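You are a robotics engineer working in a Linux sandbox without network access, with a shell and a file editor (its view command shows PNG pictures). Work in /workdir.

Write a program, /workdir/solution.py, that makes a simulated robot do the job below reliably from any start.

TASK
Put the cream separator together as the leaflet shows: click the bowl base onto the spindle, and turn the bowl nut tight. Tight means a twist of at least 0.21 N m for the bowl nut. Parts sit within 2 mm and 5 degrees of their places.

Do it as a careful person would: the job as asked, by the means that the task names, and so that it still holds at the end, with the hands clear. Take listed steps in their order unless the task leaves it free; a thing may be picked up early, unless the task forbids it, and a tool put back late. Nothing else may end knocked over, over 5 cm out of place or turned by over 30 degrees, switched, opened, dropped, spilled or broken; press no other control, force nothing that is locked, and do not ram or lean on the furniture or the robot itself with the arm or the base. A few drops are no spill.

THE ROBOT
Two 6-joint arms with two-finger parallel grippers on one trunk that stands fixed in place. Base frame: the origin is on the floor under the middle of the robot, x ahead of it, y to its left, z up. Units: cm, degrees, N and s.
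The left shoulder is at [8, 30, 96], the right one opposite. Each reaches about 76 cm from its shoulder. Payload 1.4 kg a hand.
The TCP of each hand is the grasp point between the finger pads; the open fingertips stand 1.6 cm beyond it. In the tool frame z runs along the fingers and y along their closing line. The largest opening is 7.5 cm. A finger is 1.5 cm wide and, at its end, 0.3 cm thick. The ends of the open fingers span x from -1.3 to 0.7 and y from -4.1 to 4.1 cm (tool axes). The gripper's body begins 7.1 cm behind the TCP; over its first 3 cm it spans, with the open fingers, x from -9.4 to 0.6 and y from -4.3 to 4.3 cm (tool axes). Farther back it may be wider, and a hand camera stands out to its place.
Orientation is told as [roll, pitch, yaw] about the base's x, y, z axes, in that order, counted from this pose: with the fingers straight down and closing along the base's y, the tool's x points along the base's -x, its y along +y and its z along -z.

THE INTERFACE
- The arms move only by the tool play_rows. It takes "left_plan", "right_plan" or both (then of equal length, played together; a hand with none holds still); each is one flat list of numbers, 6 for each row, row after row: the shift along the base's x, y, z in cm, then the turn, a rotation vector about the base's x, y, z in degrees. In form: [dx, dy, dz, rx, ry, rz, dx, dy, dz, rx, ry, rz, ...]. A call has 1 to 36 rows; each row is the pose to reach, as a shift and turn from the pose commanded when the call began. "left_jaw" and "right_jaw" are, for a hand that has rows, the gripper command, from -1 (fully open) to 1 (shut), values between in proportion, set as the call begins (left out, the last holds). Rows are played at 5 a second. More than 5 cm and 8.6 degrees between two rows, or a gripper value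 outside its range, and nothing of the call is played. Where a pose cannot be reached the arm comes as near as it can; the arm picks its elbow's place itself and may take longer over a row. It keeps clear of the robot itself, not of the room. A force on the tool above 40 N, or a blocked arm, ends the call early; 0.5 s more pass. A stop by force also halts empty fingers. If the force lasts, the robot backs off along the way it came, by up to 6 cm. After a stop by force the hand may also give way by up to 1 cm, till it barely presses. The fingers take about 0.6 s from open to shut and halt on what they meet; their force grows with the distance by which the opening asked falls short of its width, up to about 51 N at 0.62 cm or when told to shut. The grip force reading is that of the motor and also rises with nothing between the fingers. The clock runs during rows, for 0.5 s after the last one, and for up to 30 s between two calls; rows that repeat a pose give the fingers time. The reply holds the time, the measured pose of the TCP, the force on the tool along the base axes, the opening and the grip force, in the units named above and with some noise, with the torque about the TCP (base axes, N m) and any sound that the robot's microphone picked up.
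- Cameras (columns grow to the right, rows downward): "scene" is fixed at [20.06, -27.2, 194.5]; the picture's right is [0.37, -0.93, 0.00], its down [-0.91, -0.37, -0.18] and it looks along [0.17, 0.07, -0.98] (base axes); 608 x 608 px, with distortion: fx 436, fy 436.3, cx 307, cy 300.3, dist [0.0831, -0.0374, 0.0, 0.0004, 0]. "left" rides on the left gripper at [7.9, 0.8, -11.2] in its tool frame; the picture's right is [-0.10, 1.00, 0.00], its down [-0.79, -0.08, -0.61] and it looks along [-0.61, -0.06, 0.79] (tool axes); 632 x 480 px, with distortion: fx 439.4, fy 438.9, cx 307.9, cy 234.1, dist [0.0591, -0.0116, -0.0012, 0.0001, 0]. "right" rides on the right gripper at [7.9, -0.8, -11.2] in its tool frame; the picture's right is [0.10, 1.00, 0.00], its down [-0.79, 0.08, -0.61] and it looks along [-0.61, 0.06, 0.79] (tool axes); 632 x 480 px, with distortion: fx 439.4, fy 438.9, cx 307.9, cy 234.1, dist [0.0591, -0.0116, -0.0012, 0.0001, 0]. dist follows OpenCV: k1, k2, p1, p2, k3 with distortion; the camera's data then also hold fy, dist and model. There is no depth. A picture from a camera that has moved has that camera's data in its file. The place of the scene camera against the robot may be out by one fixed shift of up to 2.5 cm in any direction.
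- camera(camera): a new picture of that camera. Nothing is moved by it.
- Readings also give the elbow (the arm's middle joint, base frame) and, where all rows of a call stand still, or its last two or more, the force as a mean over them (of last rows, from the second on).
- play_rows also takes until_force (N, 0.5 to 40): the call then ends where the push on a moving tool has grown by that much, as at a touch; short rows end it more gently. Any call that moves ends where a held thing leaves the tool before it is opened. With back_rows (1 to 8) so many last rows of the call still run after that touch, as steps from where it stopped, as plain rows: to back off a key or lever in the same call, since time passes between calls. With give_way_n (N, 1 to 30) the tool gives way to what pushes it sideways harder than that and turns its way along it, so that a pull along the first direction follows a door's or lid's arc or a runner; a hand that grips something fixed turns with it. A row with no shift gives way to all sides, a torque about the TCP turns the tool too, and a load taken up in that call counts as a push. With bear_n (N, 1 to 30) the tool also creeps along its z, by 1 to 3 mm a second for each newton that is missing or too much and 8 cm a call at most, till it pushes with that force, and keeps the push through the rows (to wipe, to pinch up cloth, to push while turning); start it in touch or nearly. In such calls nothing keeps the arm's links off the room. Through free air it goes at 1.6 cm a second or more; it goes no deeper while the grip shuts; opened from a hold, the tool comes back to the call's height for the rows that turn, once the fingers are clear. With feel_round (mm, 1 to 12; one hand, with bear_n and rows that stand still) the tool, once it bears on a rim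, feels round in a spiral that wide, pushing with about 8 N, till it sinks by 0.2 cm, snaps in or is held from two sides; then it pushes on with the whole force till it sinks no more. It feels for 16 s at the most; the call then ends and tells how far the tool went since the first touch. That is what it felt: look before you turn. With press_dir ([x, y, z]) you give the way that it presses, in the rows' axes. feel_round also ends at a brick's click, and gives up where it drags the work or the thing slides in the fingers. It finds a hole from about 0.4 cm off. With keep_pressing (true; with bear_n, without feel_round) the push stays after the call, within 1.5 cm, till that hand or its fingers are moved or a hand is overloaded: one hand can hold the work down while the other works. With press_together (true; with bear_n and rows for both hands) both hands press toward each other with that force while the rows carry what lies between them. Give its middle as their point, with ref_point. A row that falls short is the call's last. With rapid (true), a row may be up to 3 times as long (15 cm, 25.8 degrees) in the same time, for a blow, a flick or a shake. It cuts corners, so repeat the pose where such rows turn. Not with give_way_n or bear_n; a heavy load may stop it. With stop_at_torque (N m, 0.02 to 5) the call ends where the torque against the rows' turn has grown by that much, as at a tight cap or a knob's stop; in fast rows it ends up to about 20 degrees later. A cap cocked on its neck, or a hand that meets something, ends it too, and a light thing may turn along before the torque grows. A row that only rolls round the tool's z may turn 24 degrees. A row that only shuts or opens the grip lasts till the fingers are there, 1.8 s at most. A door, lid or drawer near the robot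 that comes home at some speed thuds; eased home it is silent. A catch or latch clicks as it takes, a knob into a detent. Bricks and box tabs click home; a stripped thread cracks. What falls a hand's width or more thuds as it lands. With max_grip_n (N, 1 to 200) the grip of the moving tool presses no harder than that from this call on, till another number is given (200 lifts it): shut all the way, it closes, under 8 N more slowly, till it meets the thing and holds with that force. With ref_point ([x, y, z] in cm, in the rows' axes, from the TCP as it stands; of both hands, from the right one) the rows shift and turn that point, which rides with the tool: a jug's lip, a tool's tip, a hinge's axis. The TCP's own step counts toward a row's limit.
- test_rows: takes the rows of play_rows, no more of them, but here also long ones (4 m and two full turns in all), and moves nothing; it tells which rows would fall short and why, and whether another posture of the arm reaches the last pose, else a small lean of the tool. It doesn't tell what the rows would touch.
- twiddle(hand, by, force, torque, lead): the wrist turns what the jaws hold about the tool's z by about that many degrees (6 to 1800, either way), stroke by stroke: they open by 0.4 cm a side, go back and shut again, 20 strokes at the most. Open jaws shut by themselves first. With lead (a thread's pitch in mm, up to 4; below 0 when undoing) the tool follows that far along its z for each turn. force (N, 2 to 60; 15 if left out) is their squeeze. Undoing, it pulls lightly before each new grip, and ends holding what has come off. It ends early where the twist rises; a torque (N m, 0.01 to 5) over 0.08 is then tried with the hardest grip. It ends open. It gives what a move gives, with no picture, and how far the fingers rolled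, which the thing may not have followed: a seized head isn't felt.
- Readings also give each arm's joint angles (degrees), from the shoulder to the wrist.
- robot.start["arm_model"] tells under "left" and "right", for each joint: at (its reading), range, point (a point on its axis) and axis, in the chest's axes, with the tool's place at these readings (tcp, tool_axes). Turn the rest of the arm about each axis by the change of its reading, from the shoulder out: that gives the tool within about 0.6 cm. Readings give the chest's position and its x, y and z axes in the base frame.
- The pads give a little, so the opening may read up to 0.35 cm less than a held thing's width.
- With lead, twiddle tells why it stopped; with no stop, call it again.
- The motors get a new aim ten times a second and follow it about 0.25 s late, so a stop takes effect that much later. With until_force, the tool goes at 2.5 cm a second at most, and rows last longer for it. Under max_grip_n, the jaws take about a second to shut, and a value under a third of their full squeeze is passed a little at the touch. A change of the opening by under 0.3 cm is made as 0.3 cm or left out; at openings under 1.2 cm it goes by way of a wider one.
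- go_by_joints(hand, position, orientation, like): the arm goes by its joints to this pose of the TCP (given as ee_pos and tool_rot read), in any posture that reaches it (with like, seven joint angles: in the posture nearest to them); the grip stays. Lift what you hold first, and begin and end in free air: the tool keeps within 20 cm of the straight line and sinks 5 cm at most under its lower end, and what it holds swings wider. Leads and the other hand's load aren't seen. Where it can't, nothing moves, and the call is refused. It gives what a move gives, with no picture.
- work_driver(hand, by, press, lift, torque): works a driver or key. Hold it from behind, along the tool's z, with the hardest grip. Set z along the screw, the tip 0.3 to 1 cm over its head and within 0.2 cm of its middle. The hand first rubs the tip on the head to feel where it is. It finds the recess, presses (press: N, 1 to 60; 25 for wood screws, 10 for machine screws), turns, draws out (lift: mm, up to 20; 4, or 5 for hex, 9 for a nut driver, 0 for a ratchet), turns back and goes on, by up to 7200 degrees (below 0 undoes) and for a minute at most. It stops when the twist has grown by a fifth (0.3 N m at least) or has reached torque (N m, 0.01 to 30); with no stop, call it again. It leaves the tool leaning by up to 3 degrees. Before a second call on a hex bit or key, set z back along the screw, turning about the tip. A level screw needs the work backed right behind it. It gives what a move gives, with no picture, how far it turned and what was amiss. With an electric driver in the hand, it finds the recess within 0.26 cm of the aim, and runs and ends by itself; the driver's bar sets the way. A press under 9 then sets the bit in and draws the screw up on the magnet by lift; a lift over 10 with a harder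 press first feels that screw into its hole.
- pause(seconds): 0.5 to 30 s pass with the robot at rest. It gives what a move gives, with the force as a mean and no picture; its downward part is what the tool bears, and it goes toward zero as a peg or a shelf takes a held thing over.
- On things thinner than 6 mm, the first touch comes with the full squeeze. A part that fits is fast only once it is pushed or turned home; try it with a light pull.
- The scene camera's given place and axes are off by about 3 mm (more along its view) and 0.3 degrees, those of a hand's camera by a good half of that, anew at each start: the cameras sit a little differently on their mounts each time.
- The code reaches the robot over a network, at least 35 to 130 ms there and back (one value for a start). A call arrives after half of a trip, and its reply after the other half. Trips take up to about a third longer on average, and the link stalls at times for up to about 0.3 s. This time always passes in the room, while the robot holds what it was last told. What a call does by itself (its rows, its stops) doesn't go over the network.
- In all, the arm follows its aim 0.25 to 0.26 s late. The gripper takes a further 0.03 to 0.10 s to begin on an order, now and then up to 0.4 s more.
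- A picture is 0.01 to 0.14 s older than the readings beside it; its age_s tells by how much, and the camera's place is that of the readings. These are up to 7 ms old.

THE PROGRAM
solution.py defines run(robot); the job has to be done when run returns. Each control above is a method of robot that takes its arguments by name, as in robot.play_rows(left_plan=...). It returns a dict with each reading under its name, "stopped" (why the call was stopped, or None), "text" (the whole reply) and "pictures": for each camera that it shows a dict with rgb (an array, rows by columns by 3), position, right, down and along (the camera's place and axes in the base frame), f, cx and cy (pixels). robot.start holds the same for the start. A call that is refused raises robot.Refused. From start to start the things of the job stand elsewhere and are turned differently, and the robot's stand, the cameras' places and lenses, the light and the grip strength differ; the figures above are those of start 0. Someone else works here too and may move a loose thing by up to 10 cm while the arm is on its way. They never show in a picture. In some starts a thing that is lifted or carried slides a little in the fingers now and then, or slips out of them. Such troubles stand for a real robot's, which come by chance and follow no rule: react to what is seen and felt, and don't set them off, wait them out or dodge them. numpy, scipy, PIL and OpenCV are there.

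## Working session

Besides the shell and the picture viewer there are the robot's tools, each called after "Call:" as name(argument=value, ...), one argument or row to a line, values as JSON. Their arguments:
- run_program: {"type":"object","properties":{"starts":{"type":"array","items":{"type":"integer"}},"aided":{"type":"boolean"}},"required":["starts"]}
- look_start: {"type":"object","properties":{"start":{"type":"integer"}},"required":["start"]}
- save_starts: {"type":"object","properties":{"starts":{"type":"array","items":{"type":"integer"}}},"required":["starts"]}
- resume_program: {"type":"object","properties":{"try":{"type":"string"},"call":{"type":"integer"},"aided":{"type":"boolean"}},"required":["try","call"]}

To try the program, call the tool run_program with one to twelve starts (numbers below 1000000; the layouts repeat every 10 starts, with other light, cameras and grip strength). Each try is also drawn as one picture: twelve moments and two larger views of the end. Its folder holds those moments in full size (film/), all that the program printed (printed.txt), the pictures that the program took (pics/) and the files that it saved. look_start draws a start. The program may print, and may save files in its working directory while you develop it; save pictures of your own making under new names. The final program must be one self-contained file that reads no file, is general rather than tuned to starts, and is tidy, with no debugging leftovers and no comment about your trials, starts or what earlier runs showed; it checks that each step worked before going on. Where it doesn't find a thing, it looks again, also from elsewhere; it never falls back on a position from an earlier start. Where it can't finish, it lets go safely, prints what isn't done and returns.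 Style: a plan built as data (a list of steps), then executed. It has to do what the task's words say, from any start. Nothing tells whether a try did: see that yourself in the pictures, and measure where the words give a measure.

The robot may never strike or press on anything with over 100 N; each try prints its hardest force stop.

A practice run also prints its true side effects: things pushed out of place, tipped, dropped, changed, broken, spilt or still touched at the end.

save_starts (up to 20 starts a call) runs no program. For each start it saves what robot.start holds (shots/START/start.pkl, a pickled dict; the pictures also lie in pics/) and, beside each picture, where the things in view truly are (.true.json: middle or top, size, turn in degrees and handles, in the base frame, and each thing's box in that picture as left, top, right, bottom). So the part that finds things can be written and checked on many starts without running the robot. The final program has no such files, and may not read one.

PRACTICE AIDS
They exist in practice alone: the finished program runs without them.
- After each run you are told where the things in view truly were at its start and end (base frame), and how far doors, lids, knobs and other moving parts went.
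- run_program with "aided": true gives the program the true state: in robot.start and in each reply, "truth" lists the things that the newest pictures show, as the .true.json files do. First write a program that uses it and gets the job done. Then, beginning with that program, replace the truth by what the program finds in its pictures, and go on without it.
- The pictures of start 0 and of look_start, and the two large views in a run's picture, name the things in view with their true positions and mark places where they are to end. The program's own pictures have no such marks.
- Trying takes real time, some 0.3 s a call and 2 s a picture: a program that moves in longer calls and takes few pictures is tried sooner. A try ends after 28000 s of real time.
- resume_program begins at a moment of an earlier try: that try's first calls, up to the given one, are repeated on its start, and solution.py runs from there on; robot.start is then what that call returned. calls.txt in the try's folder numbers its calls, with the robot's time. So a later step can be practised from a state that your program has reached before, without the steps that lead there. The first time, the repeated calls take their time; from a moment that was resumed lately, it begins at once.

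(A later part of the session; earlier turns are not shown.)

```bash
cd /workdir; cat src/g_job.py
```

```text
# ---------------------------------------------------------------- the job

@dataclass
class Step:
    """One part of the leaflet. Heights are those of its foot above the table."""
    kind: str
    onto: str               # the part that centres it
    seat: float
    mouth: float            # where it first has to fit
    hover: float            # where it is lined up
    within: float = 0.07    # and how closely
    yaw: float = 0          # counted from the crank
    drop: float = 0         # how far above its seat the fingers have to let it go
    play: bool = True       # whether it has any on the part that centres it
    hidden: bool = False    # whether it goes out of sight on its way down
    unguided: bool = False  # whether it has to be centred by eye
    held: str = None        # what is done before they do
    finish: str = None      # what brings it home after that


DISCS = 7
PLAN = [
    Step("bowl base", "drive unit", 8.24, 9.5, 10.4, held="click"),
    Step("bowl seal", "bowl base", 8.98, 10.2, 18.9, drop=1.3, finish="push_seal"),
    Step("milk distributor", "bowl base", 9.92, 17.9, 18.9),
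    *[Step("cone disc", "bowl base", 10.37 + .415 * i, 14.2, 18.9, .14, drop=.8) for i in range(DISCS)],
    Step("top disc", "bowl base", 10.37 + .415 * DISCS, 14.2, 18.9, .1),
    Step("bowl hood", "bowl base", 9.5, 11.2, 18.9),
    Step("bowl nut", "bowl base", 16.72, 17.95, 19.4, drop=1.1, held="start_thread", finish="tighten"),
    Step("bowl guard", "drive unit", 7.83, 8.45, 18.8),
    Step("skim spout", "bowl guard", 12.83, 13.3, 18.8, yaw=120),
    Step("cream spout", "skim spout", 14.83, 16.15, 18.8, yaw=-120),
    Step("float chamber", "cream spout", 16.75, 17.25, 18.8),
    Step("milk float", "float chamber", 18.73, 21.25, 22.1, unguided=True),
    Step("milk tank", "float chamber", 20.68, 21.25, 22.4),
    Step("tank stopper", "milk tank", 21.42, 23.2, 24.2, drop=1.1, play=False, hidden=True, held="press_in",
         finish="push_stopper"),
]
PARKED = np.array([-70, 0, 90, 80, 90, 0.])
TRIES = 8
SEATED = np.array([.2, .2, 3, 3])   # how far aside, high, leaning and turned a part may be seen on its seat
TIGHT = 0.32                        # N m as read: the twist asked for and the joints' friction
THREAD = 0.15                       # the nut's way in one turn


class Job:
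    """Carries out the steps of the plan."""

    def __init__(self, robot):
        self.world = World(robot)
        self.way_back = None

    # Getting about

    def travel(self, arm, goal):
        for other in self.world.arms:
            if other is not arm and goal is not PARKED:
                self.park(other)
        stations = route(self.world, arm, goal)
        legs = [arm.ramp(pair) for pair in zip(stations, stations[1:])]
        arm.play(np.vstack([np.vstack([rows, rows[-1]]) for rows in legs] + [goal]))

    def park(self, *arms):
        for arm in arms:
            if np.abs(arm.wish - PARKED).max() > 1:
                self.travel(arm, PARKED)

    def open_hand(self, arm, opening):
        """Sets the empty fingers to an opening; higher up if they would meet something here."""
        for _ in range(3):
            swept = np.vstack([finger_spheres(arm.pose(), width) for width in np.linspace(arm.opening, opening, 8)])
            if clearance(swept, self.world.bodies()) < 0.4:
                arm.slide(raised(arm.pose(), 3))
        arm.jaws(opening)

    def aim(self, arm, target, below, within_cm, thing=None):
        """Brings the tool to the pose that target() gives, looking again till the pictures agree."""
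        for attempt in range(5):
            if arm.solve(target())[1] > 0.05:
                raise Trouble("the place is out of reach")
            if not attempt or length(arm.offset(target())) > 2:
                self.travel(arm, arm.run_up(target()))
            arm.settle(target(), below, within_cm if attempt else 0.3)
            self.look(arm, thing)
            miss = arm.miss(arm.station(target(), below))
            log("  aim", attempt, miss)  # DEV
            if miss < within_cm * (1.3 + 0.3 * attempt):
                return
        raise Trouble("the hand does not come to rest over its place")

    # Seeing

    def survey(self):
        """Finds the parts in the scene picture, then looks them over with each hand."""
        world = self.world
        self.park(*world.arms)
        picture, close_ups = world.scene.snap(), []
        world.overview = picture
        wanted = ["drive unit"] + [step.kind for step in PLAN]
        hits = {kind: search(picture, kind, levels_of(kind)[0], *WORK_AREA) for kind in set(wanted)}
        for kind, place in share_out(wanted, hits):
            world.enter(picture, world.add(kind), place, 3.0)
            wanted.remove(kind)
        world.study(picture, world.scene, 0.1, rough=False)
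        picture.layers.clear()
        dev_picture(world, picture)  # DEV
        world.front = min((thing.place[0] for thing in world.standing()), default=35)
        for arm in world.arms[::-1]:
            azimuths = [arm.azimuth(thing.place) for thing in world.standing() if arm.distance(thing.place) < 66] or [0]
            for i, azimuth in enumerate(np.linspace(min(azimuths) + 8, max(azimuths) - 8, 5)[::-1]):
                reach, height, pitch = ((36, 97, 0), (46, 95, 22))[i % 2]
                place = arm.chain.pivots[0] * [1, 1, 0] + turned((reach, height), math.radians(azimuth))
                self.travel(arm, arm.solve(pitched(place, azimuth, pitch))[0])
                close_ups.append(world.look(arm)[0])
                close_ups[-1].layers.clear()
        for thing in world.things: log(thing.kind, thing.place, thing.yaw, thing.seen)  # DEV
        for part in [world.add(kind) for kind in wanted] + world.standing():
            if part.kind in PARTS and not part.seen:
                with suppress(Trouble):
                    self.find(part)
        if not world.drive.standing:
            raise Trouble("the drive unit is not to be seen")
        world.square_drive(close_ups)

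    def find(self, part, seat=None):
        """Looks for a part where it was last, where the scene picture suggests, on its seat and all over the table."""
        world, last = self.world, part.place * [1, 1, 0] + TABLE * UP
        known = part.place.any()
        if known and self.seek(part, last):
            return
        self.park(*world.arms)
        picture = world.scene.snap()
        hits = [hit for level in levels_of(part.kind) for hit in search(picture, part.kind, level, *WORK_AREA)]
        hits = distinct(open_hits(part.shape.radius, hits, world.taken(part, {})))
        places = [place for _, place in hits[:3]]
        if known:
            places = [*world.newcomers(picture, part)[:3], *places[:1], last]
            log("NOVEL", part.kind, places)  # DEV
            if any(self.seek(part, place) or self.seek_askew(part, place) for place in places):
                return
            if self.seek_askew(part, seat.place - UP):
                return
            places = []
        places += [np.array([world.front + x, y, TABLE]) for y in range(-75, 40, 22) for x in (6, 26)]
        if not any(self.seek(part, place) for place in places):
            raise Trouble(f"the {part.kind} is not to be found")

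    def seek(self, part, place):
        """Looks for a part that stands on the table or on its stand round a place. Returns whether it is found."""
        world = self.world
        for _ in range(3):
            view = viewpoint(world, part, np.append(place[:2], TABLE))
            log("FIND", part.kind, place, bool(view))  # DEV
            if not view:
                break
            self.travel(*view)
            part.standing = False
            picture, shares = world.look(view[0])
            world.spot(picture, part, place, shares)
            if not part.standing:
                break
            world.look(view[0])
            if length((part.place - place)[:2]) < 3:
                return True
            place = part.place
        return False

    def seek_askew(self, part, place):
        """Looks from three sides for a part that lies anyhow near a place. Returns whether it is found."""
        part.standing, pictures = False, []
        for aside in (0, -40, 40):
            view = viewpoint(self.world, part, place + UP, aside)
            if view:
                self.travel(*view)
                pictures.append(self.world.look(view[0])[0])
        log("ASKEW", part.kind, place, len(pictures))  # DEV
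        if len(pictures) > 1:
            self.world.spot_askew(pictures, part, place)
        return part.standing

    def look(self, arm, thing=None):
        """Takes a picture, and makes sure of the part in the hand and of the thing that the hand is going for."""
        expected = thing and thing.pose
        picture, shares = self.world.look(arm)
        if arm.load:
            self.see_load(arm, picture)
        if thing:
            moved = length(step_between(expected, thing.pose) / [2, 2, .7, 1, 1, 15]) > 1
            thing.seen = not moved and (shares.get(thing, 0) > 0.38 or self.lies_askew(picture, thing))
            if not thing.seen:
                raise Trouble(f"the {thing.kind} is not where it was")
        return picture

    def lies_askew(self, picture, part):
        """Whether a part shows tipped on its stand."""
        if not part.stand:
            return False
        pivot, leans = part.place + UP, turned((14, 0), np.linspace(0, 2 * math.pi, 8, False))
        guesses = swayed(part.pose, pivot, np.c_[0 * leans, leans])
        pose, share = picture.best_fit(part.shape, guesses, 0.7, self.world.bodies(part), pivot, SITTING)
        log("  askew", share, step_between(part.pose, pose))  # DEV
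        return share > 0.55

    def see_load(self, arm, picture):
        """Measures how the part lies in the hand, where it may have slid."""
        part, tool, others = arm.load, arm.pose(), self.world.bodies(arm.load)
        shown, whole = (len(picture.outline(part.shape, tool @ arm.hold, bodies)) for bodies in (others, []))
        if shown < whole / 2:
            return
        grip, turn = GRIPS[part.kind], np.kron(np.eye(2), tool[:3, :3])
        spread = turn @ np.diag(np.square([.25, .06, .25, grip.wobble, 5, grip.wobble])) @ turn.T
        pads, across = carry(tool, np.array([0.1, 0, grip.depth])), tool[:3, 1]
        downs = [0, -0.3, 0.3, *np.arange(0.8, part.shape.height - grip.low, 0.8), 0.6]
        slides = [[0, 0, -down, *across * tilt] for down in downs for tilt in (0, -12, 12, -26, 26)]
        slides += [[0, 0, 0, *np.cross(across, UP) * grip.wobble * lean] for lean in (-1.6, 1.6)]
        guesses = swayed(tool @ arm.hold, pads, slides)
        pose, share = picture.best_fit(part.shape, guesses, 0.52 + grip.wobble / 40, others, pads, spread)
        log("  load", share, "moved", step_between(arm.hold, np.linalg.inv(tool) @ pose), "tilt", tilt_of(pose), "opening", arm.opening)  # DEV
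        if share < 0.36:
            raise Trouble(f"the {part.kind} is not to be seen in the hand")
        arm.hold = np.linalg.inv(tool) @ pose

    def inspect(self, arm, part, seat):
        """Measures how a part sits on its seat: its shift and turn from there. Returns whether it was seen.

        Without an arm, or if that one does not see the part, it is looked at from a step back.
        """
        world, spouted = self.world, bool(part.shape.blocks)
        for attempt in range(3):
            if arm is None or spouted or seat.hidden or attempt:
                view = viewpoint(world, part, carry(part.pose, np.array([6 * spouted, 0, 1 + 2 * attempt])))
                if view:
                    self.travel(*view)
                    arm = view[0]
            if arm is None:
                continue
            picture = self.look(arm)
            yaw = part.yaw + facing(picture, part.shape, part.pose, 30)
            guesses = [upright(part.place, yaw)] + [
                nudged(upright(seat.place, yaw), np.array([0, 0, height, *lean, 0]))
                for height in (0, .5, 1, seat.mouth) for lean in ((0, 0), (8, 0), (-8, 0), (0, 8), (0, -8))]
            pose, share = picture.best_fit(part.shape, guesses, 0.55, world.bodies(part), part.place, SITTING,
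                                           seat.place[2] - 0.3)
            part.tint = picture.tint(part.shape, pose, world.bodies(part))
            part.miss = step_between(upright(seat.place, seat.yaw if spouted else yaw), pose)
            log("  left", part.place - seat.place, share, part.miss, "tint", part.tint); dev_truth(world, part, pose)  # DEV
            if share > 0.5 - 0.05 * attempt:
                return True
        return False

    # Handling

    def take(self, part, leg):
        """Grips a part and lifts it clear."""
        world, arm, grip = self.world, leg.arm, leg.grip
        rise = grip.headroom(part)

        def grasp():
            return grip.tool(part.place, part.yaw + leg.heading, leg.pitch, leg.side)

        self.open_hand(arm, grip.opening(grip.gap))
        world.belief.blur(part.cells[:2], 0.15)
        self.aim(arm, lambda: raised(grasp(), rise), rise, 0.11, part)
        arm.slide(grasp())
        if arm.offset(grasp())[2] > 0.7:
            raise Trouble("the fingers are held up")
        arm.trim(grasp(), 0.25, 0.2)
        arm.jaws(0, 6, 9)
        arm.jaws(0, grip.force, 4)
        log("  shut", arm.offset(grasp()), arm.opening, arm.reading[arm.side + "_gripper_force"])  # DEV
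        if abs(arm.opening - grip.width) > 0.5:
            arm.jaws(grip.opening(grip.gap))
            raise Trouble(f"the fingers did not close on the {part.kind}")
        stand, lifted = part.stand, raised(grasp(), max(rise, world.lift_for(part, part.pose)))
        hold = np.linalg.inv(arm.pose()) @ part.pose
        gripped = grip.squared(hold) if part.askew else hold
        gripped[1, 3] = -leg.side * grip.aside
        arm.load, arm.hold, arm.slipped, part.standing, part.stand = part, gripped, False, False, None
        self.way_back = replace(leg, site=stand and stand_site(stand, part.kind), yaw=part.yaw)
        arm.slide(lifted)
        if stand:
            world.jog(stand)
        self.look(arm)
        slid = step_between(gripped, arm.hold)
        crooked = length(slid[:3]) > 1 or abs(slid[4]) > 9 + grip.wobble or length(slid[[3, 5]]) > 8.5
        if crooked and not (part.askew or part.kind in STANDS and len(part.failures) > 1):
            self.way_back.site = None
            raise Trouble(f"the {part.kind} has slid in the fingers")

    def set_aside(self, leg):
        """Sets the part in the hand down on a free spot, as nearly upright as its hold allows."""
        world, arm, part = self.world, leg.arm, leg.arm.load
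        for _ in range(3):
            onward = plan_set_down(world, leg)
            site = onward.site
            log("ASIDE", part.kind, site.place, "pitch", onward.pitch, "swing", wrap(onward.yaw - arm.azimuth(site.place)), "lean", tilt_of(onward.lie), "drop", site.drop, "cost", onward.cost)  # DEV
< truncated lines 297-358 >
...th(arm.offset(leg.tool(0))[:2]) < slack + 0.03

    def circle(self, leg):
        """Moves a part that has caught on a rim round in a spiral, under a light push, for it to drop in."""
        height, turns = leg.arm.offset(leg.tool(0))[2] - 0.1, np.linspace(0, 3, 28)
        spiral = turned([1, 0], math.pi * (1 + 2 * turns))[:, :2] * (0.15 + 0.08 * turns)[:, None]
        leg.arm.sweep(np.array([leg.tool(height, *shift) for shift in [*spiral, (0, 0)]]), 4)
        log("  circled", leg.arm.offset(leg.tool(0)))  # DEV

    def let_go(self, leg):
        """Opens the fingers and rises clear of the part."""
        arm, site, part = leg.arm, leg.site, leg.arm.load
        pose = arm.pose() @ arm.hold
        arm.load, part.stand = None, site.stand
        part.put(site.place, bearing(pose[:, 0]), [.1, .1, .06, 2], site.anchor)
        arm.jaws(leg.grip.opening(leg.grip.slack))
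        arm.slide(raised(arm.pose(), leg.grip.headroom(part)))

    def draw_near(self, part):
        """Hooks the fingertips into a spout that lies too far off for a grip, and draws it nearer."""
        if not part.shape.blocks:
            raise Trouble(f"no grip takes the {part.kind} to its place")
        arm, yaw, pitch = best_hold(self.world, part, SPOUT_HOOK, part.pose)
        ways = [np.linspace(0, turned((far, 0), math.radians(yaw + 180 + aside)), 2 * far)
                for far in (8, 6, 4, 2) for aside in (0, -20, 20)]
        ways = [way for way in ways if room_for(self.world, part, upright(part.place + way, part.yaw)).all()]
        if not ways:
            raise Trouble(f"there is no room to draw the {part.kind} nearer")
        log("DRAW", part.place, ways[0][-1], arm.side, pitch)  # DEV
        self.open_hand(arm, SPOUT_HOOK.width)
        self.aim(arm, lambda: raised(SPOUT_HOOK.tool(part.place, yaw, pitch), 2.5), 2.5, 0.15, part)
        hook = SPOUT_HOOK.tool(part.place, yaw, pitch)
        arm.slide(hook)
        arm.trim(hook, 0.3, 0.2)
        part.seen = False
        arm.sweep(frame(hook[:3, :3], hook[:3, 3] + np.vstack([ways[0], ways[0][-2]])), 1.5)
        part.put(part.place + ways[0][-1], part.yaw, [.5, .5, .03, 10])
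        arm.slide(raised(arm.pose(), 3))

    # Bringing parts home

    def click(self, leg):
        """Presses the bowl base down till its catch is heard."""
        for force in (20, 28, 33):
            leg.arm.press(force)
            log("  press", force, step_between(upright(leg.site.place, leg.yaw), leg.arm.pose() @ leg.arm.hold), leg.arm.reading[leg.arm.side + "_ft_force"])  # DEV
            if "heard" in leg.arm.reading["text"]:
                return
        raise Trouble("the bowl base does not click onto the spindle")

    def reach_for(self, part, seat, grip, height):
        """Brings the fingers down to a part that is on its way home. Returns the arm and the tool's pose."""
        arm, yaw, pitch = best_hold(self.world, part, grip, upright(seat.place + height * UP))

        def tool():
            return grip.tool(seat.place + height * UP, yaw, pitch)

        self.open_hand(arm, grip.opening(grip.gap))
        for attempt in range(1 if grip.gap else 6):
            self.aim(arm, lambda: raised(tool(), 2.2), 1.8, 0.08 if grip.gap else 0.06)
            if not grip.gap:
                arm.slide(raised(tool(), 1.1))
                self.look(arm)
                log("  over it", arm.offset(tool()))  # DEV
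                if abs(arm.offset(tool())[1]) < 0.07 + 0.015 * attempt:
                    break
        arm.slide(tool())
        return arm, tool()

    def push(self, part, seat, grip, height, force):
        """Pushes a part down with the fingertips. Returns whether it is then seen on its seat."""
        arm, tool = self.reach_for(part, seat, grip, height)
        arm.press(force)
        log("  pushed", force, arm.offset(tool))  # DEV
        arm.slide(raised(tool, 2))
        part.put(seat.place, part.yaw, [.1, .1, .3, 2], seat.anchor)
        return self.inspect(arm, part, seat) and part.miss[2] < 0.16 and length(part.miss[3:5]) < 3

    def push_seal(self, seal, seat):
        """Pushes the seal down over the hub. One that has got off its middle has to be put on anew."""
        for force, swing in ((28, 0), (31, 35), (34, -35)):
            if self.push(seal, seat, replace(SEAL_PUSH, swing=swing), 0.2, force) and seal.tint > 0.7:
                return
            if not self.seek_askew(seal, seat.place - 1.5 * UP):
                break
            if length((seal.place - seat.place)[:2]) > 0.3 or tilt_of(seal.pose) > 14:
                break
            if seal.place[2] < seat.place[2] + 0.16 and tilt_of(seal.pose) < 3:
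                return
        seal.fitted = False
        raise Trouble("the bowl seal does not go home")

    def press_in(self, leg):
        """Presses the stopper into its socket bit by bit, so as not to shove the tank aside."""
        arm = leg.arm
        for force in (12, 19, 25, 30):
            for _ in range(3):
                height = arm.offset(leg.tool(0))[2]
                arm.slide(leg.tool(height))
                arm.press(force, np.clip(height, 0, 0.3))
                log("  press", force, arm.offset(leg.tool(0)), tilt_of(arm.pose() @ arm.hold), arm.reading[arm.side + "_ft_force"])  # DEV
                if not 0.1 < arm.offset(leg.tool(0))[2] < height - 0.15:
                    break
            if force >= 25 and arm.offset(leg.tool(0))[2] < 0.15:
                return

    def push_stopper(self, stopper, seat):
        """Pushes the stopper down by its knob if it still stands high."""
        if stopper.miss[2] > 0.16 and not any(
                self.push(stopper, seat, STOPPER_PUSH, stopper.miss[2] - 0.4, force) for force in (28, 33)):
            raise Trouble("the tank stopper does not go home")

    def start_thread(self, leg):
        """Gives the nut a first turn under a push, and makes sure that it is on its thread."""
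        arm = leg.arm
        for _ in range(3):
            poses = np.array([replace(leg, yaw=leg.yaw - turn).tool(0.85) for turn in range(0, 51, 5)])
            with suppress(Stopped):
                arm.sweep(poses[np.cumprod(arm.reaches(poses)[1]) > 0], 6, stop_at_torque=0.25)
            self.look(arm)
            log("  started", arm.offset(leg.tool(0)), tilt_of(arm.pose() @ arm.hold)); dev_truth(self.world, arm.load, arm.pose() @ arm.hold)  # DEV
            if arm.offset(leg.tool(0))[2] < leg.site.mouth - 0.12:
                return
            arm.slide(raised(arm.pose(), 2))
            self.lower(leg)
        raise Trouble("the bowl nut does not go onto its thread")

    def tighten(self, nut, seat):
        """Turns the nut down with a light grip, then bit by bit with a hard one till its twist has been felt twice."""
        world, grip, height = self.world, GRIPS[nut.kind], nut.miss[2]
        arm, tool = self.reach_for(nut, seat, grip, height)
        azimuth, pitch = arm.azimuth(seat.place), 180 - tilt_of(tool)

        def stroke(swings):
            return np.array([grip.tool(seat.place + height * UP, azimuth + swing, pitch) for swing in swings])

        def meets_twist(swings):
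            try:
                arm.sweep(stroke(swings), 4 if height > 0.75 else 2, stop_at_torque=TIGHT)
            except Stopped as stop:
                return "torque" in str(stop)
            log("   twist", swings[-1], arm.twist(seat.place), arm.opening, arm.reading[arm.side + "_gripper_force"], "off", arm.offset(stroke(swings[-1:])[0]))  # DEV
            return arm.twist(seat.place) > TIGHT

        swings = np.linspace(-56, 56, 17)
        joints, reached = arm.reaches(stroke(swings))
        swings = swings[reached & (clearance(arm.body_spheres(joints), world.bodies()) > 1)]
        sink, felt = THREAD * np.ptp(swings) / 360, 0
        for count in range(int(height / sink) + 12):
            dev_state(self)  # DEV
            down = height < 0.04
            arm.jaws(grip.opening(grip.slack), rows=1)
            arm.sweep(stroke(swings[swings > wrap(bearing(arm.pose()[:, 2]) - azimuth) - 5]))
            arm.jaws(0, 48 if down else 12, 1)
            for piece in np.array_split(swings[::-1], len(swings) // 2 if down else 1):
                felt += felt < 2 and meets_twist(piece) and down
            log("  stroke", count, height, "felt", felt)  # DEV
            height = max(height - sink, 0)
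            if count % 4 == 3 or felt == 2:
                nut.put(seat.place + height * UP, nut.yaw, [.03, .03, .12, 2], seat.anchor)
                self.look(arm)
                height = nut.place[2] - seat.place[2]
                log("  nut", height); dev_truth(world, nut, nut.pose)  # DEV
                felt *= height < 0.12
                if felt == 2:
                    break
        arm.jaws(grip.opening(grip.slack))
        arm.slide(raised(arm.pose(), grip.headroom(nut)))
        nut.miss[2] = height
        if felt < 2:
            raise Trouble("the bowl nut does not come tight")

    # The steps

    def move_on(self, part, step, patience):
        """Takes a part one leg further on its way to its seat."""
        world, seat = self.world, self.seat_of(step)
        if not (part.standing and part.seen):
            if length((part.place - seat.place)[:2]) < 3 and self.check(None, part, step, patience):
                return
            self.find(part, seat)
        if part.askew:
            leg = plan_pick_up(world, part)
            log("PICK", part.kind, leg and (leg.arm.side, leg.pitch, leg.side, wrap(part.yaw + leg.heading - leg.arm.azimuth(part.place)), leg.grip))  # DEV
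        else:
            leg = plan_leg(world, part, seat, 15) or plan_leg(world, part, seat, 50)
        if leg is None:
            self.draw_near(part)
            return
        if leg.site: log("LEG", part.kind, leg.arm.side, leg.pitch, leg.side, "swing", wrap(part.yaw + leg.heading - leg.arm.azimuth(part.place)), wrap(leg.yaw + leg.heading - leg.arm.azimuth(leg.site.place)), "to", leg.site.place, "elbow", leg.arm.solve(raised(leg.grip.tool(part.place, part.yaw + leg.heading, leg.pitch, leg.side), 3))[0][2], leg.arm.solve(leg.grip.tool(leg.site.place + leg.site.hover * UP, leg.yaw + leg.heading, leg.pitch, leg.side))[0][2])  # DEV
        try:
            self.take(part, leg)
            if not leg.site:
                self.set_aside(leg)
                return
            self.lower(leg)
            if leg.site is seat and step.held:
                getattr(self, step.held)(leg)
        except Trouble:
            part.failures.append((leg.arm, leg.pitch))
            raise
        self.let_go(leg)
        part.seen = True
        if leg.site is seat and not self.check(leg.arm, part, step, patience):
            raise Trouble(f"the {part.kind} is not to be seen where it was put")

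    def check(self, arm, part, step, patience):
        """Looks whether a part is on its seat, or on its way there for the step's finish. Returns whether it was seen."""
        seat = self.seat_of(step)
        rest = 0.6 * step.drop * bool(step.finish)
        part.put(seat.place + rest * UP, part.yaw, [.1, .1, .06 + rest / 2, 2], seat.anchor)
        part.fitted = True
        part.fitted = part.seen = part.standing = self.inspect(arm, part, seat)
        faults = np.array([length(part.miss[:2]), part.miss[2], length(part.miss[3:5]), abs(part.miss[5])])
        if part.seen and (faults > ([.7, 1.6, 20, 20] if step.finish else SEATED * patience)).any():
            part.fitted = False
            part.put(seat.place + part.miss[:3], seat.yaw + part.miss[5], [.1, .1, .1, 2], seat.anchor)
            raise Trouble(f"the {part.kind} does not sit in its place")
        return part.seen

    def seat_of(self, step):
        """A part's seat: on the middle of the part below it or, if it has play, halfway to the spindle's axis."""
        drive, below = self.world.drive, self.world.standing(step.onto)[0]
        return Site(below, step.seat, step.hover - step.seat, step.mouth - step.seat, step.drop, step.within,
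                    (drive.place - below.place)[:2] / 2 * step.play, drive.yaw + step.yaw, step.hidden, step.unguided)

    def fit(self, step):
        """Does one step of the plan. After a trouble it frees the hands and tries again."""
        world = self.world
        loose = [thing for thing in world.things if thing.kind == step.kind and not thing.fitted]
        part = min(loose, key=lambda thing: (not thing.standing, world.arms[0].distance(thing.place)))
        for attempt in range(TRIES):
            try:
                for _ in range(5):
                    if not part.fitted:
                        self.move_on(part, step, 1 + 0.2 * attempt)
                if not part.fitted:
                    raise Trouble(f"the {part.kind} does not get to its place")
                if step.finish:
                    getattr(self, step.finish)(part, self.seat_of(step))
                return
            except (Trouble, ValueError) as trouble:
                log("TROUBLE", trouble, "" if isinstance(trouble, Trouble) else traceback.format_exc())  # DEV
                for arm in world.arms:
                    self.free(arm)
                if attempt == TRIES - 1:
                    raise Trouble(trouble) from trouble
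                print(f"Trying again, as {trouble}.")

    def put_back(self, arm):
        """Sets the part in the hand back on its stand, or else on a free spot."""
        back = self.way_back
        arm.slide(raised(arm.pose(), self.world.lift_for(arm.load, arm.pose() @ arm.hold)))
        if back.site:
            self.way_back = replace(back, site=None)
            self.lower(back)
            self.let_go(back)
        else:
            self.set_aside(back)

    def free(self, arm):
        """Empties a hand and lifts it clear."""
        world = self.world
        for _ in range(3):
            with suppress(Trouble):
                if arm.load and not arm.slipped:
                    self.put_back(arm)
        with suppress(Trouble):
            if arm.load and not arm.slipped:
                arm.slide(raised(arm.pose(), -max(clearance(arm.spheres(arm.joints), world.bodies(arm.load)), 0)))
        if arm.load:
            arm.load.put((arm.pose() @ arm.hold)[:3, 3], arm.load.yaw, [3, 3, 3, 10])
            arm.load.standing, arm.load = False, None
        with suppress(Trouble):
            if clearance(arm.spheres(arm.joints), world.bodies()) < 1.5:
                arm.jaws(arm.opening + 1)
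                arm.slide(raised(arm.pose(), 5))


def run(robot):
    job = Job(robot)
    undone = list(PLAN)
    try:
        job.survey()
        while undone:
            job.fit(undone[0])
            del undone[0]
    except Trouble as trouble:
        print(f"Stopped, as {trouble}. Not done: {', '.join(step.kind for step in undone)}.")
    with suppress(Trouble):
        job.park(*job.world.arms)
```

```bash
cd /workdir; sed -n 285,362p src/g_job.py
```

```text
        crooked = length(slid[:3]) > 1 or abs(slid[4]) > 9 + grip.wobble or length(slid[[3, 5]]) > 8.5
        if crooked and not (part.askew or part.kind in STANDS and len(part.failures) > 1):
            self.way_back.site = None
            raise Trouble(f"the {part.kind} has slid in the fingers")

    def set_aside(self, leg):
        """Sets the part in the hand down on a free spot, as nearly upright as its hold allows."""
        world, arm, part = self.world, leg.arm, leg.arm.load
        for _ in range(3):
            onward = plan_set_down(world, leg)
            site = onward.site
            log("ASIDE", part.kind, site.place, "pitch", onward.pitch, "swing", wrap(onward.yaw - arm.azimuth(site.place)), "lean", tilt_of(onward.lie), "drop", site.drop, "cost", onward.cost)  # DEV
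            if site.stand:
                self.lower(onward)
                break
            self.travel(arm, arm.run_up(onward.tool(site.hover)))
            arm.settle(onward.tool(site.hover), 2, 0.4)
            world.look(arm)
            if room_for(world, part, upright(site.place, onward.yaw) @ onward.lie):
                arm.slide(onward.tool(site.drop))
                break
        self.let_go(replace(onward, grip=replace(leg.grip, rise=max(part.shape.height, 3))))
        part.seen = False

    def lower(self, leg):
        """Lines the part in the hand up over its site and lowers it there."""
        arm, site = leg.arm, leg.site
        for attempt in range(5):
            slack = 0.08 + 0.03 * attempt
            self.aim(arm, lambda: leg.tool(site.hover), site.hover - site.mouth, site.within, site.stand)
            dev_truth(self.world, arm.load, arm.pose() @ arm.hold)  # DEV
            if self.lines_up(leg, slack) and self.lands(leg) and (not site.unguided or self.centres(leg, slack)):
                return
            arm.slide(leg.tool(site.hover))
        raise Trouble(f"the {arm.load.kind} does not go down to its place")

    def lines_up(self, leg, slack):
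        """Stops just above a close fit, if that is some way down. Returns whether the part is in line there."""
        arm, site = leg.arm, leg.site
        brink = site.drop if site.drop > site.mouth else site.mouth + 0.7
        if site.within >= 0.1 or site.hover - brink < 1:
            return True
        arm.slide(leg.tool(brink))
        self.look(arm)
        log("  brink", arm.offset(leg.tool(brink))); dev_truth(self.world, arm.load, arm.pose() @ arm.hold)  # DEV
        if abs(arm.offset(leg.tool(brink))[1]) > slack:
            return False
        arm.trim(leg.tool(brink), 0.07, 0.25)
        return True

    def lands(self, leg):
        """Goes the rest of the way down. Returns whether the part got there."""
        arm, site = leg.arm, leg.site
        for attempt in range(1 if site.stand else 2):
            if attempt:
                self.circle(leg)
            arm.slide(leg.tool(site.drop or 0.05))
            if not site.hidden:
                self.look(arm)
            log("  lowered", arm.offset(leg.tool(0)), tilt_of(arm.pose() @ arm.hold), arm.reading[arm.side + "_ft_force"]); dev_truth(self.world, arm.load, arm.pose() @ arm.hold)  # DEV
            if arm.offset(leg.tool(site.drop))[2] < (0.33 if site.stand else 0.43):
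                return True
        return False

    def centres(self, leg, slack):
        """Moves a part that has landed to the middle of its site. Returns whether it is there."""
        arm = leg.arm
        for _ in range(3):
            if abs(arm.offset(leg.tool(0))[0]) < slack:
                break
            arm.trim(leg.tool(0.05), 0.07, 0.3)
            self.look(arm)
            log("  centred", arm.offset(leg.tool(0))); dev_truth(self.world, arm.load, arm.pose() @ arm.hold)  # DEV
        return length(arm.offset(leg.tool(0))[:2]) < slack + 0.03

    def circle(self, leg):
        """Moves a part that has caught on a rim round in a spiral, under a light push, for it to drop in."""
        height, turns = leg.arm.offset(leg.tool(0))[2] - 0.1, np.linspace(0, 3, 28)
```

```bash
cd /workdir; cat src/f_plan.py
```

```text
# ---------------------------------------------------------------- grips, sites and routes

@dataclass
class Grip:
    """How a part is held."""
    width: float            # of what lies between the pads
    low: float              # the fingers' lowest corner above the part's foot
    depth: float            # where along the fingers the part touches them
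    aside: float = 0        # from the part's axis to the wall that is pinched
    gap: float = 0.9        # beside each finger on the way in
    slack: float = 0.45     # beside each finger when it lets go
    force: float = 200
    pitch: float = 40       # the tool's lean that suits best
    swing: float = 0        # and its yaw, from the line out of the shoulder
    sag: float = 0          # how far the part's weight bends it toward the fingers, unknown to the joints
    wobble: float = 1.5     # how far it may lean sideways between the pads
    rise: float = 0         # how far the tool rises to be clear of a part that lies askew
    offset: tuple = (0, 0)  # from such a part's foot to where it is held, ahead and to the left of the tool

    def opening(self, room):
        return min(self.width + 2 * room, FULL_OPENING)

    def headroom(self, part):
        """How far the tool rises from the part to be clear of it."""
        return self.rise or max(part.shape.height - self.low + 1.5, 3.0)

    def tool(self, place, yaw, pitch, side=0):
        """The tool's pose on a part whose foot is at the place."""
        axes = pitched(place, yaw, pitch)[:3, :3]
        shift = axes @ [-0.1, side * self.aside, -self.depth]
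        shift[2] = self.low - min(axes[2] @ [x, 0, 1.6] for x in (FINGER_BACK, FINGER_SECTIONS[0, 1]))
        return frame(axes, place + shift + spin(UP * yaw)[:, :2] @ self.offset)

    def squared(self, hold):
        """A part's pose in the tool once the pads have turned it square to them."""
        turn = np.cross([0, 1, 0], hold[:3, 2])
        return swayed(hold, [0.1, 0, self.depth], [0, 0, 0, *turn / length(turn) * math.degrees(math.asin(hold[1, 2]))])


GRIPS = {
    "bowl base": Grip(1.6, 4.5, 0, pitch=30),
    "bowl seal": Grip(.39, -.15, 1.2, aside=2.945, gap=.65, slack=.3, force=15, pitch=55),
    "milk distributor": Grip(2.36, 2.6, .3),
    "cone disc": Grip(4.96, -.75, .6, force=15, wobble=7),
    "top disc": Grip(3.08, 1.45, .8),
    "bowl hood": Grip(6.26, 2.2, .3),
    "bowl nut": Grip(3.18, .32, 1, slack=.7),
    "bowl guard": Grip(.36, 3.9, .7, aside=4.86, gap=.7, slack=.55),
    "skim spout": Grip(.28, 1.05, .9, aside=5.33, gap=.6, slack=.55),
    "cream spout": Grip(.28, 1.05, .9, aside=5.33, gap=.6, slack=.55),
    "float chamber": Grip(6.3, 2.3, .5),
    "milk float": Grip(1.4, 1.1, 1, gap=.7, slack=.3, force=25, pitch=35),
    "milk tank": Grip(.42, 4.0, .2, aside=6.69, gap=.8, slack=.6, pitch=30, sag=.11),
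    "tank stopper": Grip(2.22, 6.0, .7, pitch=45),
}
# Where a part that lies askew can be held: the width there and the height on its axis.
WAISTS = {
    "bowl base": [(1.6, 4.5), (1.6, 7)],
    "bowl seal": [(.39, .2)],
    "milk distributor": [(2.36, 3.6)],
    "cone disc": [(4.96, .2)],
    "top disc": [(3.08, 2.3), (4.96, .2)],
    "bowl hood": [(6.26, 2.8), (3.98, 6.3)],
    "bowl nut": [(3.18, .62)],
    "bowl guard": [(.36, 4.8)],
    "skim spout": [(.28, 2)],
    "cream spout": [(.28, 2)],
    "float chamber": [(6.3, 3.4)],
    "milk float": [(1.4, 1.6), (5.18, .35)],
    "milk tank": [(.42, 5.2)],
    "tank stopper": [(2.22, 7.1)],
}
RELEASES = np.arange(-75, 61, 5)                    # the tool's pitches at which such a part may be let go
SEAL_PUSH = Grip(5.6, .5, .9, gap=0)                # a fingertip on either side of the seal
STOPPER_PUSH = Grip(.6, 8.1, 1.1, gap=0, pitch=50)  # both fingertips on its knob
SPOUT_HOOK = Grip(1.5, 1.45, 5.4, gap=0, pitch=55)  # both fingertips behind a spout's near wall


@dataclass
class Site:
    """A place for a part, counted from another thing."""
    anchor: Thing
    height: float               # of the part's foot above the table
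    hover: float                # the height above that from which it is lowered
    mouth: float = 0            # the height above it at which it first has to fit
    drop: float = 0             # the height above it at which the fingers have to let go
    within: float = 0.25        # how closely it has to be lined up
    offset: tuple = (0, 0)
    yaw: float = 0
    hidden: bool = False        # whether the part goes out of sight on its way down
    unguided: bool = False      # whether nothing centres it there

    @property
    def stand(self):
        return None if self.anchor.kind in PARTS else self.anchor

    @property
    def place(self):
        return np.append(self.anchor.place[:2] + self.offset, TABLE + self.height)


@dataclass
class Leg:
    """One arm's move of a part to a site."""
    grip: Grip
    arm: Arm
    pitch: float
    side: int
    heading: float              # the tool's yaw less the part's
    site: Site = None
    yaw: float = 0              # the part's at the site
    cost: float = 0
    lie: np.ndarray = None      # how the part is tipped there, if at all

    def tool(self, height, out=0, left=0):
        """The tool's pose that has the part at a height above the site, and so far outward and to the left of it."""
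        shift = spin(UP * self.arm.azimuth(self.site.place)) @ [out, left - self.side * self.grip.sag, height]
        pose = upright(self.site.place + shift, self.yaw)
        return (pose if self.lie is None else pose @ self.lie) @ np.linalg.inv(self.arm.hold)


def stand_site(stand, kind):
    height = STANDS[kind][1]
    top = stand.shape.height - height
    return Site(stand, height, top + 1.9, top, within=0.07 if kind == "tank stopper" else 0.09)


def table_site(anchor, place):
    return Site(anchor, 0, 2.5, offset=(place - anchor.place)[:2])


def room_for(world, part, poses):
    """Which of these poses on the table keep a part clear of the others."""
    return clearance(spheres_at(carry(raised(poses, 0.6), part.shape.hull()), 0.0), world.bodies(part)) > 0.55


def effort(arm, tools, rise, opening, bodies):
    """How awkward each tool pose is among some bodies, with a rise above it; infinite where it cannot be taken."""
    joints, reached = arm.reaches(np.stack([raised(tools, h) for h in (0, rise / 2, rise + 2.5)], 1))
    costs, joints = np.full(len(tools), math.inf), joints[reached.all(1)]
    if len(joints):
        fingers = clearance(finger_spheres(tools[reached.all(1)], opening), bodies)
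        body = clearance(arm.body_spheres(joints), bodies).min(1)
        cramp = np.maximum(joints[..., 2] - 135, 46 - joints[..., 2]).max(1, initial=0)
        cost = (cramp / 10) ** 2 + 4 * np.maximum(0.5 - fingers, 0) + np.maximum(2.5 - body, 0)
        costs[reached.all(1)] = np.where((fingers > 0.03) & (body > 0.3), cost, math.inf)
    return costs


def holds(world, part, grip, pose, rise, room, leeway=15):
    """The ways to hold a part at a pose, with a rise above it free: {way: (cost, heading)}.

    A way is an arm, a pitch within the leeway, a side and, for a part that is not round, the heading.
    """
    place, yaw = pose[:3, 3], bearing(pose[:, 0])
    pitches, found = [pitch for pitch in range(20, 75, 5) if abs(pitch - grip.pitch) <= leeway], {}
    for arm in [arm for arm in world.arms if arm.distance(place) < 80]:
        swing = 65 if part.shape.blocks else 45
        headings = [h for h in range(-180, 180, 10) if abs(wrap(yaw + h - arm.azimuth(place) - grip.swing)) < swing]
        ways = list(itertools.product(pitches, (1, -1) if grip.aside else (0,), headings))
        tools = np.array([grip.tool(place, yaw + heading, pitch, side) for pitch, side, heading in ways])
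        costs = effort(arm, tools, rise, grip.opening(room), world.bodies(part) + [(part.shape, pose)])
        for (pitch, side, heading), tool, cost in zip(ways, tools, costs):
            swung = wrap(yaw + heading - arm.azimuth(tool[:3, 3]) - grip.swing)
            cost += ((pitch - grip.pitch) / 15) ** 2 + (swung / 30) ** 2 + part.failures.count((arm, pitch))
            way = (arm, pitch, side, heading if part.shape.blocks else None)
            if cost < found.get(way, (math.inf,))[0]:
                found[way] = (cost, heading)
    return found


def best_hold(world, part, grip, pose):
    """The arm, the tool's yaw and the pitch that suit best to work on a part where it is."""
    ways = holds(world, part, grip, pose, 2.5, grip.gap)
    if not ways:
        raise Trouble(f"no hand gets at the {part.kind}")
    (arm, pitch, _, _), (_, heading) = min(ways.items(), key=lambda way: way[1][0])
    return arm, bearing(pose[:, 0]) + heading, pitch


def best_leg(grip, starts, ends, site, yaw):
    """The cheapest leg between the holds at two places, or None."""
    legs = [Leg(grip, *way[:3], starts[way][1], site, yaw + ends[way][1] - starts[way][1], starts[way][0] + ends[way][0])
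            for way in starts if way in ends]
    return min(legs, key=lambda leg: leg.cost, default=None)


def empty_stands(world, part):
    """The sites on empty stands of a part's kind that both arms reach best."""
    taken = [other.stand for other in world.standing()]
    stands = world.standing(STANDS[part.kind][0]) if part.kind in STANDS else []
    empty = [stand for stand in stands if stand.seen and stand not in taken]
    empty.sort(key=lambda stand: max(arm.distance(stand.place) for arm in world.arms))
    return [stand_site(stand, part.kind) for stand in empty[:3]]


def empty_spots(world, part, arms=None, reach=56):
    """The roomiest sites on the table within the reach of some arms, or of both."""
    others = [(other.shape, other.pose) for other in world.standing() if other is not part]
    spots = np.array([(world.front + x, y, TABLE + 30) for x in range(2, 25, 2) for y in range(-60, 40, 2)])
    angles = np.linspace(0, 2 * math.pi, 16, False)
    disc = np.vstack([turned((part.shape.radius * share, -29.4), angles) for share in (0.5, 1)])
    gaps = np.min([shape.clearance(within(pose, spots[:, None] + disc)).min(1) for shape, pose in others], 0)
    far = np.max([arm.distance(spots) for arm in arms or world.arms], 0)
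    merit = np.where(gaps > 1.2, np.minimum(gaps, 5) - 0.5 * np.maximum(far - reach, 0), -math.inf)
    sites = []
    while len(sites) < 3 and merit.max() > -math.inf:
        spot = spots[merit.argmax()]
        sites.append(table_site(world.drive, spot))
        merit[length(spots - spot) < 7] = -math.inf
    return sites


def plan_leg(world, part, seat, leeway):
    """The next leg of a part's way to its seat: straight there, or to a resting site for another grip."""
    grip = GRIPS[part.kind]
    if grip.low < 0 and part.place[2] < TABLE + 1:
        grip = replace(grip, low=.06, depth=.9)
    rise = grip.headroom(part)
    starts = holds(world, part, grip, part.pose, max(rise, world.lift_for(part, part.pose)), grip.gap, leeway)
    ends = holds(world, part, grip, upright(seat.place + seat.drop * UP, seat.yaw),
                 max(seat.hover - seat.drop, rise - 2.5), grip.slack, leeway)
    direct = best_leg(grip, starts, ends, seat, seat.yaw)
    choices = [(direct.cost, direct)] if direct else []
    for site in (empty_stands(world, part) or empty_spots(world, part)) if starts else ():
        if choices and min(cost for cost, _ in choices) < 4.5:
            break
        for yaw in range(-180, 180, 30) if part.shape.blocks else (0,):
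            pose = upright(site.place, yaw)
            if site.height or room_for(world, part, pose):
                middles = holds(world, part, grip, pose, max(site.hover, rise), grip.gap, leeway)
                first, second = best_leg(grip, starts, middles, site, yaw), best_leg(grip, middles, ends, seat, 0)
                if first and second:
                    choices.append((first.cost + second.cost + 3, first))
    log("  plan", part.kind, part.place, len(starts), len(ends), "direct", direct and round(direct.cost, 1), [round(c, 1) for c, _ in choices])  # DEV
    return min(choices, key=lambda choice: choice[0])[1] if choices else None


def releases(arm, shape, holds):
    """For each hold of a part and each pitch of release: how badly it would come to stand, and how far it drops."""
    tools = pitched(0 * UP, 0, RELEASES)
    poses, tipping = tools @ holds[..., None, :, :], shape.tipping()
    floor = np.minimum(clearance(finger_spheres(raised(tools, TABLE), 0), []) - 0.1,
                       clearance(arm.hand_spheres(raised(tools, TABLE)), []) - 0.5)
    drops = np.maximum(carry(poses, shape.hull())[..., 2].min(-1) - floor, 0)
    stands = tilt_of(poses) < tipping - 12 if tipping > 15 else (tilt_of(poses) < 4) & (RELEASES > 30)
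    return np.where(stands, tilt_of(poses) / 15, 12) + drops / 1.5 + np.abs(RELEASES - 20) / 60, drops


def askew_grips(part):
    """The grips with a level closing line on a part that lies askew: (grip, side, heading, cost)."""
    usual, axis, top = GRIPS[part.kind], part.pose[:3, 2], carry(part.pose, part.shape.hull())[:, 2].max()
    for (width, height), yaw in itertools.product(WAISTS[part.kind], bearing(axis) + np.arange(0, 360, 15)):
        ahead, left, _ = spin(UP * yaw).T
        skew, outward = abs(left @ axis), left - axis * (left @ axis)
        for side in () if skew > (0.6 if usual.aside else 0.27) else (1, -1) if usual.aside else (0,):
            waist = axis * height + side * usual.aside * (outward / length(outward) - left)
            for under in (1.0, 0.55, 0.15):
                grip = replace(usual, width=width, low=waist[2] - under, depth=.9, slack=usual.gap, wobble=7, sag=0,
                               rise=top - part.place[2] - waist[2] + 3, offset=(waist @ ahead, waist @ left))
                yield grip, side, yaw - part.yaw, 6 * skew + 2 * (1 - under) ** 2


def plan_pick_up(world, part):
    """The hold on a part that lies askew from which it is best stood up, or None."""
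    ways = [(*way, pitch) for way in askew_grips(part) for pitch in range(-30, 70, 10)]
    tools = np.array([grip.tool(part.place, part.yaw + heading, pitch, side) for grip, side, heading, _, pitch in ways])
    legs, bodies = [], world.bodies()
    for width in {way[0].width for way in ways}:
        chosen = np.array([i for i, way in enumerate(ways) if way[0].width == width])
        grip, rise = ways[chosen[0]][0], max(ways[i][0].rise for i in chosen)
        for height in np.arange(0, rise, 0.8):
            chosen = chosen[clearance(finger_spheres(raised(tools[chosen], height), grip.opening(grip.gap)), bodies) > 0]
        for arm in world.arms if len(chosen) else ():
            costs = effort(arm, tools[chosen], max(rise, world.lift_for(part, part.pose)), grip.opening(grip.gap), bodies)
            costs += releases(arm, part.shape, np.linalg.inv(tools[chosen]) @ part.pose)[0].min(1)
            for (held, side, heading, own, pitch), cost in zip((ways[i] for i in chosen), costs):
                cost += own + 2 * part.failures.count((arm, pitch))
                legs.append(Leg(held, arm, pitch, side, heading, cost=cost))
    log("  pick up", part.kind, len(ways), sum(leg.cost < math.inf for leg in legs), min([leg.cost for leg in legs], default=None))  # DEV
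    return min((leg for leg in legs if leg.cost < math.inf), key=lambda leg: leg.cost, default=None)


def plan_set_down(world, leg):
    """The rest of a leg that sets the part in the hand down: to stand if it can, or else to lie with its top far."""
    arm, part = leg.arm, leg.arm.load
    costs, drops = releases(arm, part.shape, arm.hold)
    spots, choices = empty_spots(world, part, [arm], 44), []
    for cost, drop, pitch in sorted(zip(costs, drops, RELEASES)):
        if choices and cost > min(choice.cost for choice in choices):
            break
        lie = pitched(0 * UP, 0, pitch) @ arm.hold
        lie[:3, 3] -= [*lie[:2, 3], carry(lie, part.shape.hull())[:, 2].min()]
        precarious = cost < 12 and part.shape.tipping() < 15
        for site in empty_stands(world, part) if precarious else [replace(spot, drop=drop, hover=drop + 2) for spot in spots]:
            swings = np.arange(-120, 121, 15)
            yaws = arm.azimuth(site.place) + swings
            poses = upright(site.place, yaws) @ lie
            tools = raised(poses, site.drop) @ np.linalg.inv(arm.hold)
            totals = cost + effort(arm, tools, site.hover - site.drop, leg.grip.opening(leg.grip.slack), world.bodies(part))
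            totals += np.abs(wrap(swings + bearing(lie[:, 2]))) / 30 if cost >= 12 else np.abs(swings) / 120
            totals[~(room_for(world, part, poses) | precarious)] = math.inf
            if totals.min() < math.inf:
                choices.append(replace(leg, site=site, yaw=yaws[totals.argmin()], cost=totals.min(), pitch=pitch,
                                       lie=upright(0 * UP, bearing(lie[:, 0])) if precarious else lie))
    if not choices:
        raise Trouble(f"there is no room to set the {part.kind} down")
    return min(choices, key=lambda choice: choice.cost)


def viewpoint(world, part, place, aside=0):
    """The arm and the joints for the best view, from so many degrees aside, of a place where a part may be; or None."""
    ways = np.array(list(itertools.product((0, -30, 30), (0, 15, 30, 45), (16, 20, 25, 30, 36))))
    bodies, views = world.bodies(), []
    for arm in world.arms:
        axes = pitched(place, arm.azimuth(place) + aside + ways[:, 0], ways[:, 1])[:, :3, :3]
        ahead = arm.mount[:3, 3] + np.outer(ways[:, 2], [-0.37, 0, 0.93])
        tools = frame(axes, place - (axes @ ahead[..., None])[..., 0])
        joints, reached = arm.reaches(tools)
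        free = reached & (clearance(arm.spheres(joints), bodies) > 3)
        for way, tool, angles in zip(ways[free], tools[free], joints[free]):
            hidden = not in_sight(place[None] + UP, (tool @ arm.mount)[:3, 3], world.bodies(part))[0]
            views.append((np.abs(way - [0, 0, 21]) @ [0.1, 0.3, 1] + 30 * hidden, arm, angles))
    return min(views, key=lambda view: view[0])[1:] if views else None


def route(world, arm, goal):
    """Joint stations from where the arm is to a goal that keep the arm and its load clear of everything."""
    def via(joints, height, reach=math.inf, swing=0):
        pose = arm.pose(joints + swing * np.eye(6)[0])
        pose[2, 3] = max(pose[2, 3], height)
        out = (pose[:3, 3] - arm.chain.pivots[0]) * [1, 1, 0]
        pose[:3, 3] -= out * max(0, 1 - reach / length(out))
        return arm.chain.solve(pose @ np.linalg.inv(arm.fingers), joints, arm.flaws)[0]

    def candidates():
        yield [start, goal]
        for swing, height in itertools.product((0, 6, -6), range(84, 117, 4)):
            up, over = via(start, height, swing=swing), via(goal, height)
            yield [start, up, over, goal]
            for reach in () if swing else (44, 35):
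                yield [start, up, via(start, height, reach), via(goal, height, reach), over, goal]

    def shortfalls(stations):
        """By how much a way lacks the room that is wished for, and the room that is needed."""
        path = np.vstack([start, arm.ramp(stations, 2.0)])
        gaps = clearance(arm.spheres(path), bodies)
        gone = np.append(0, np.cumsum(length(np.diff(arm.pose(path)[:, :3, 3], axis=0))))
        wished = np.minimum(gaps[0] + 0.2 * gone, gaps[-1] + 0.2 * (gone[-1] - gone))
        return (np.minimum(wished, 2.5) - gaps).max(), (np.minimum(wished - 0.5, 0.4) - gaps).max()

    start, bodies, tried = arm.wish, world.bodies(arm.load) + [(TRUNK, upright(UP * TABLE))], []
    for stations in candidates():
        lack, harm = shortfalls(stations)
        if harm <= 0:
            tried.append((lack, stations))
        if lack < 0.15:
            break
    if not tried:
        raise Trouble("there is no free way for the arm")
    log("  route", len(tried), min(lack for lack, _ in tried))  # DEV
    return min(tried, key=lambda attempt: attempt[0])[1]
```

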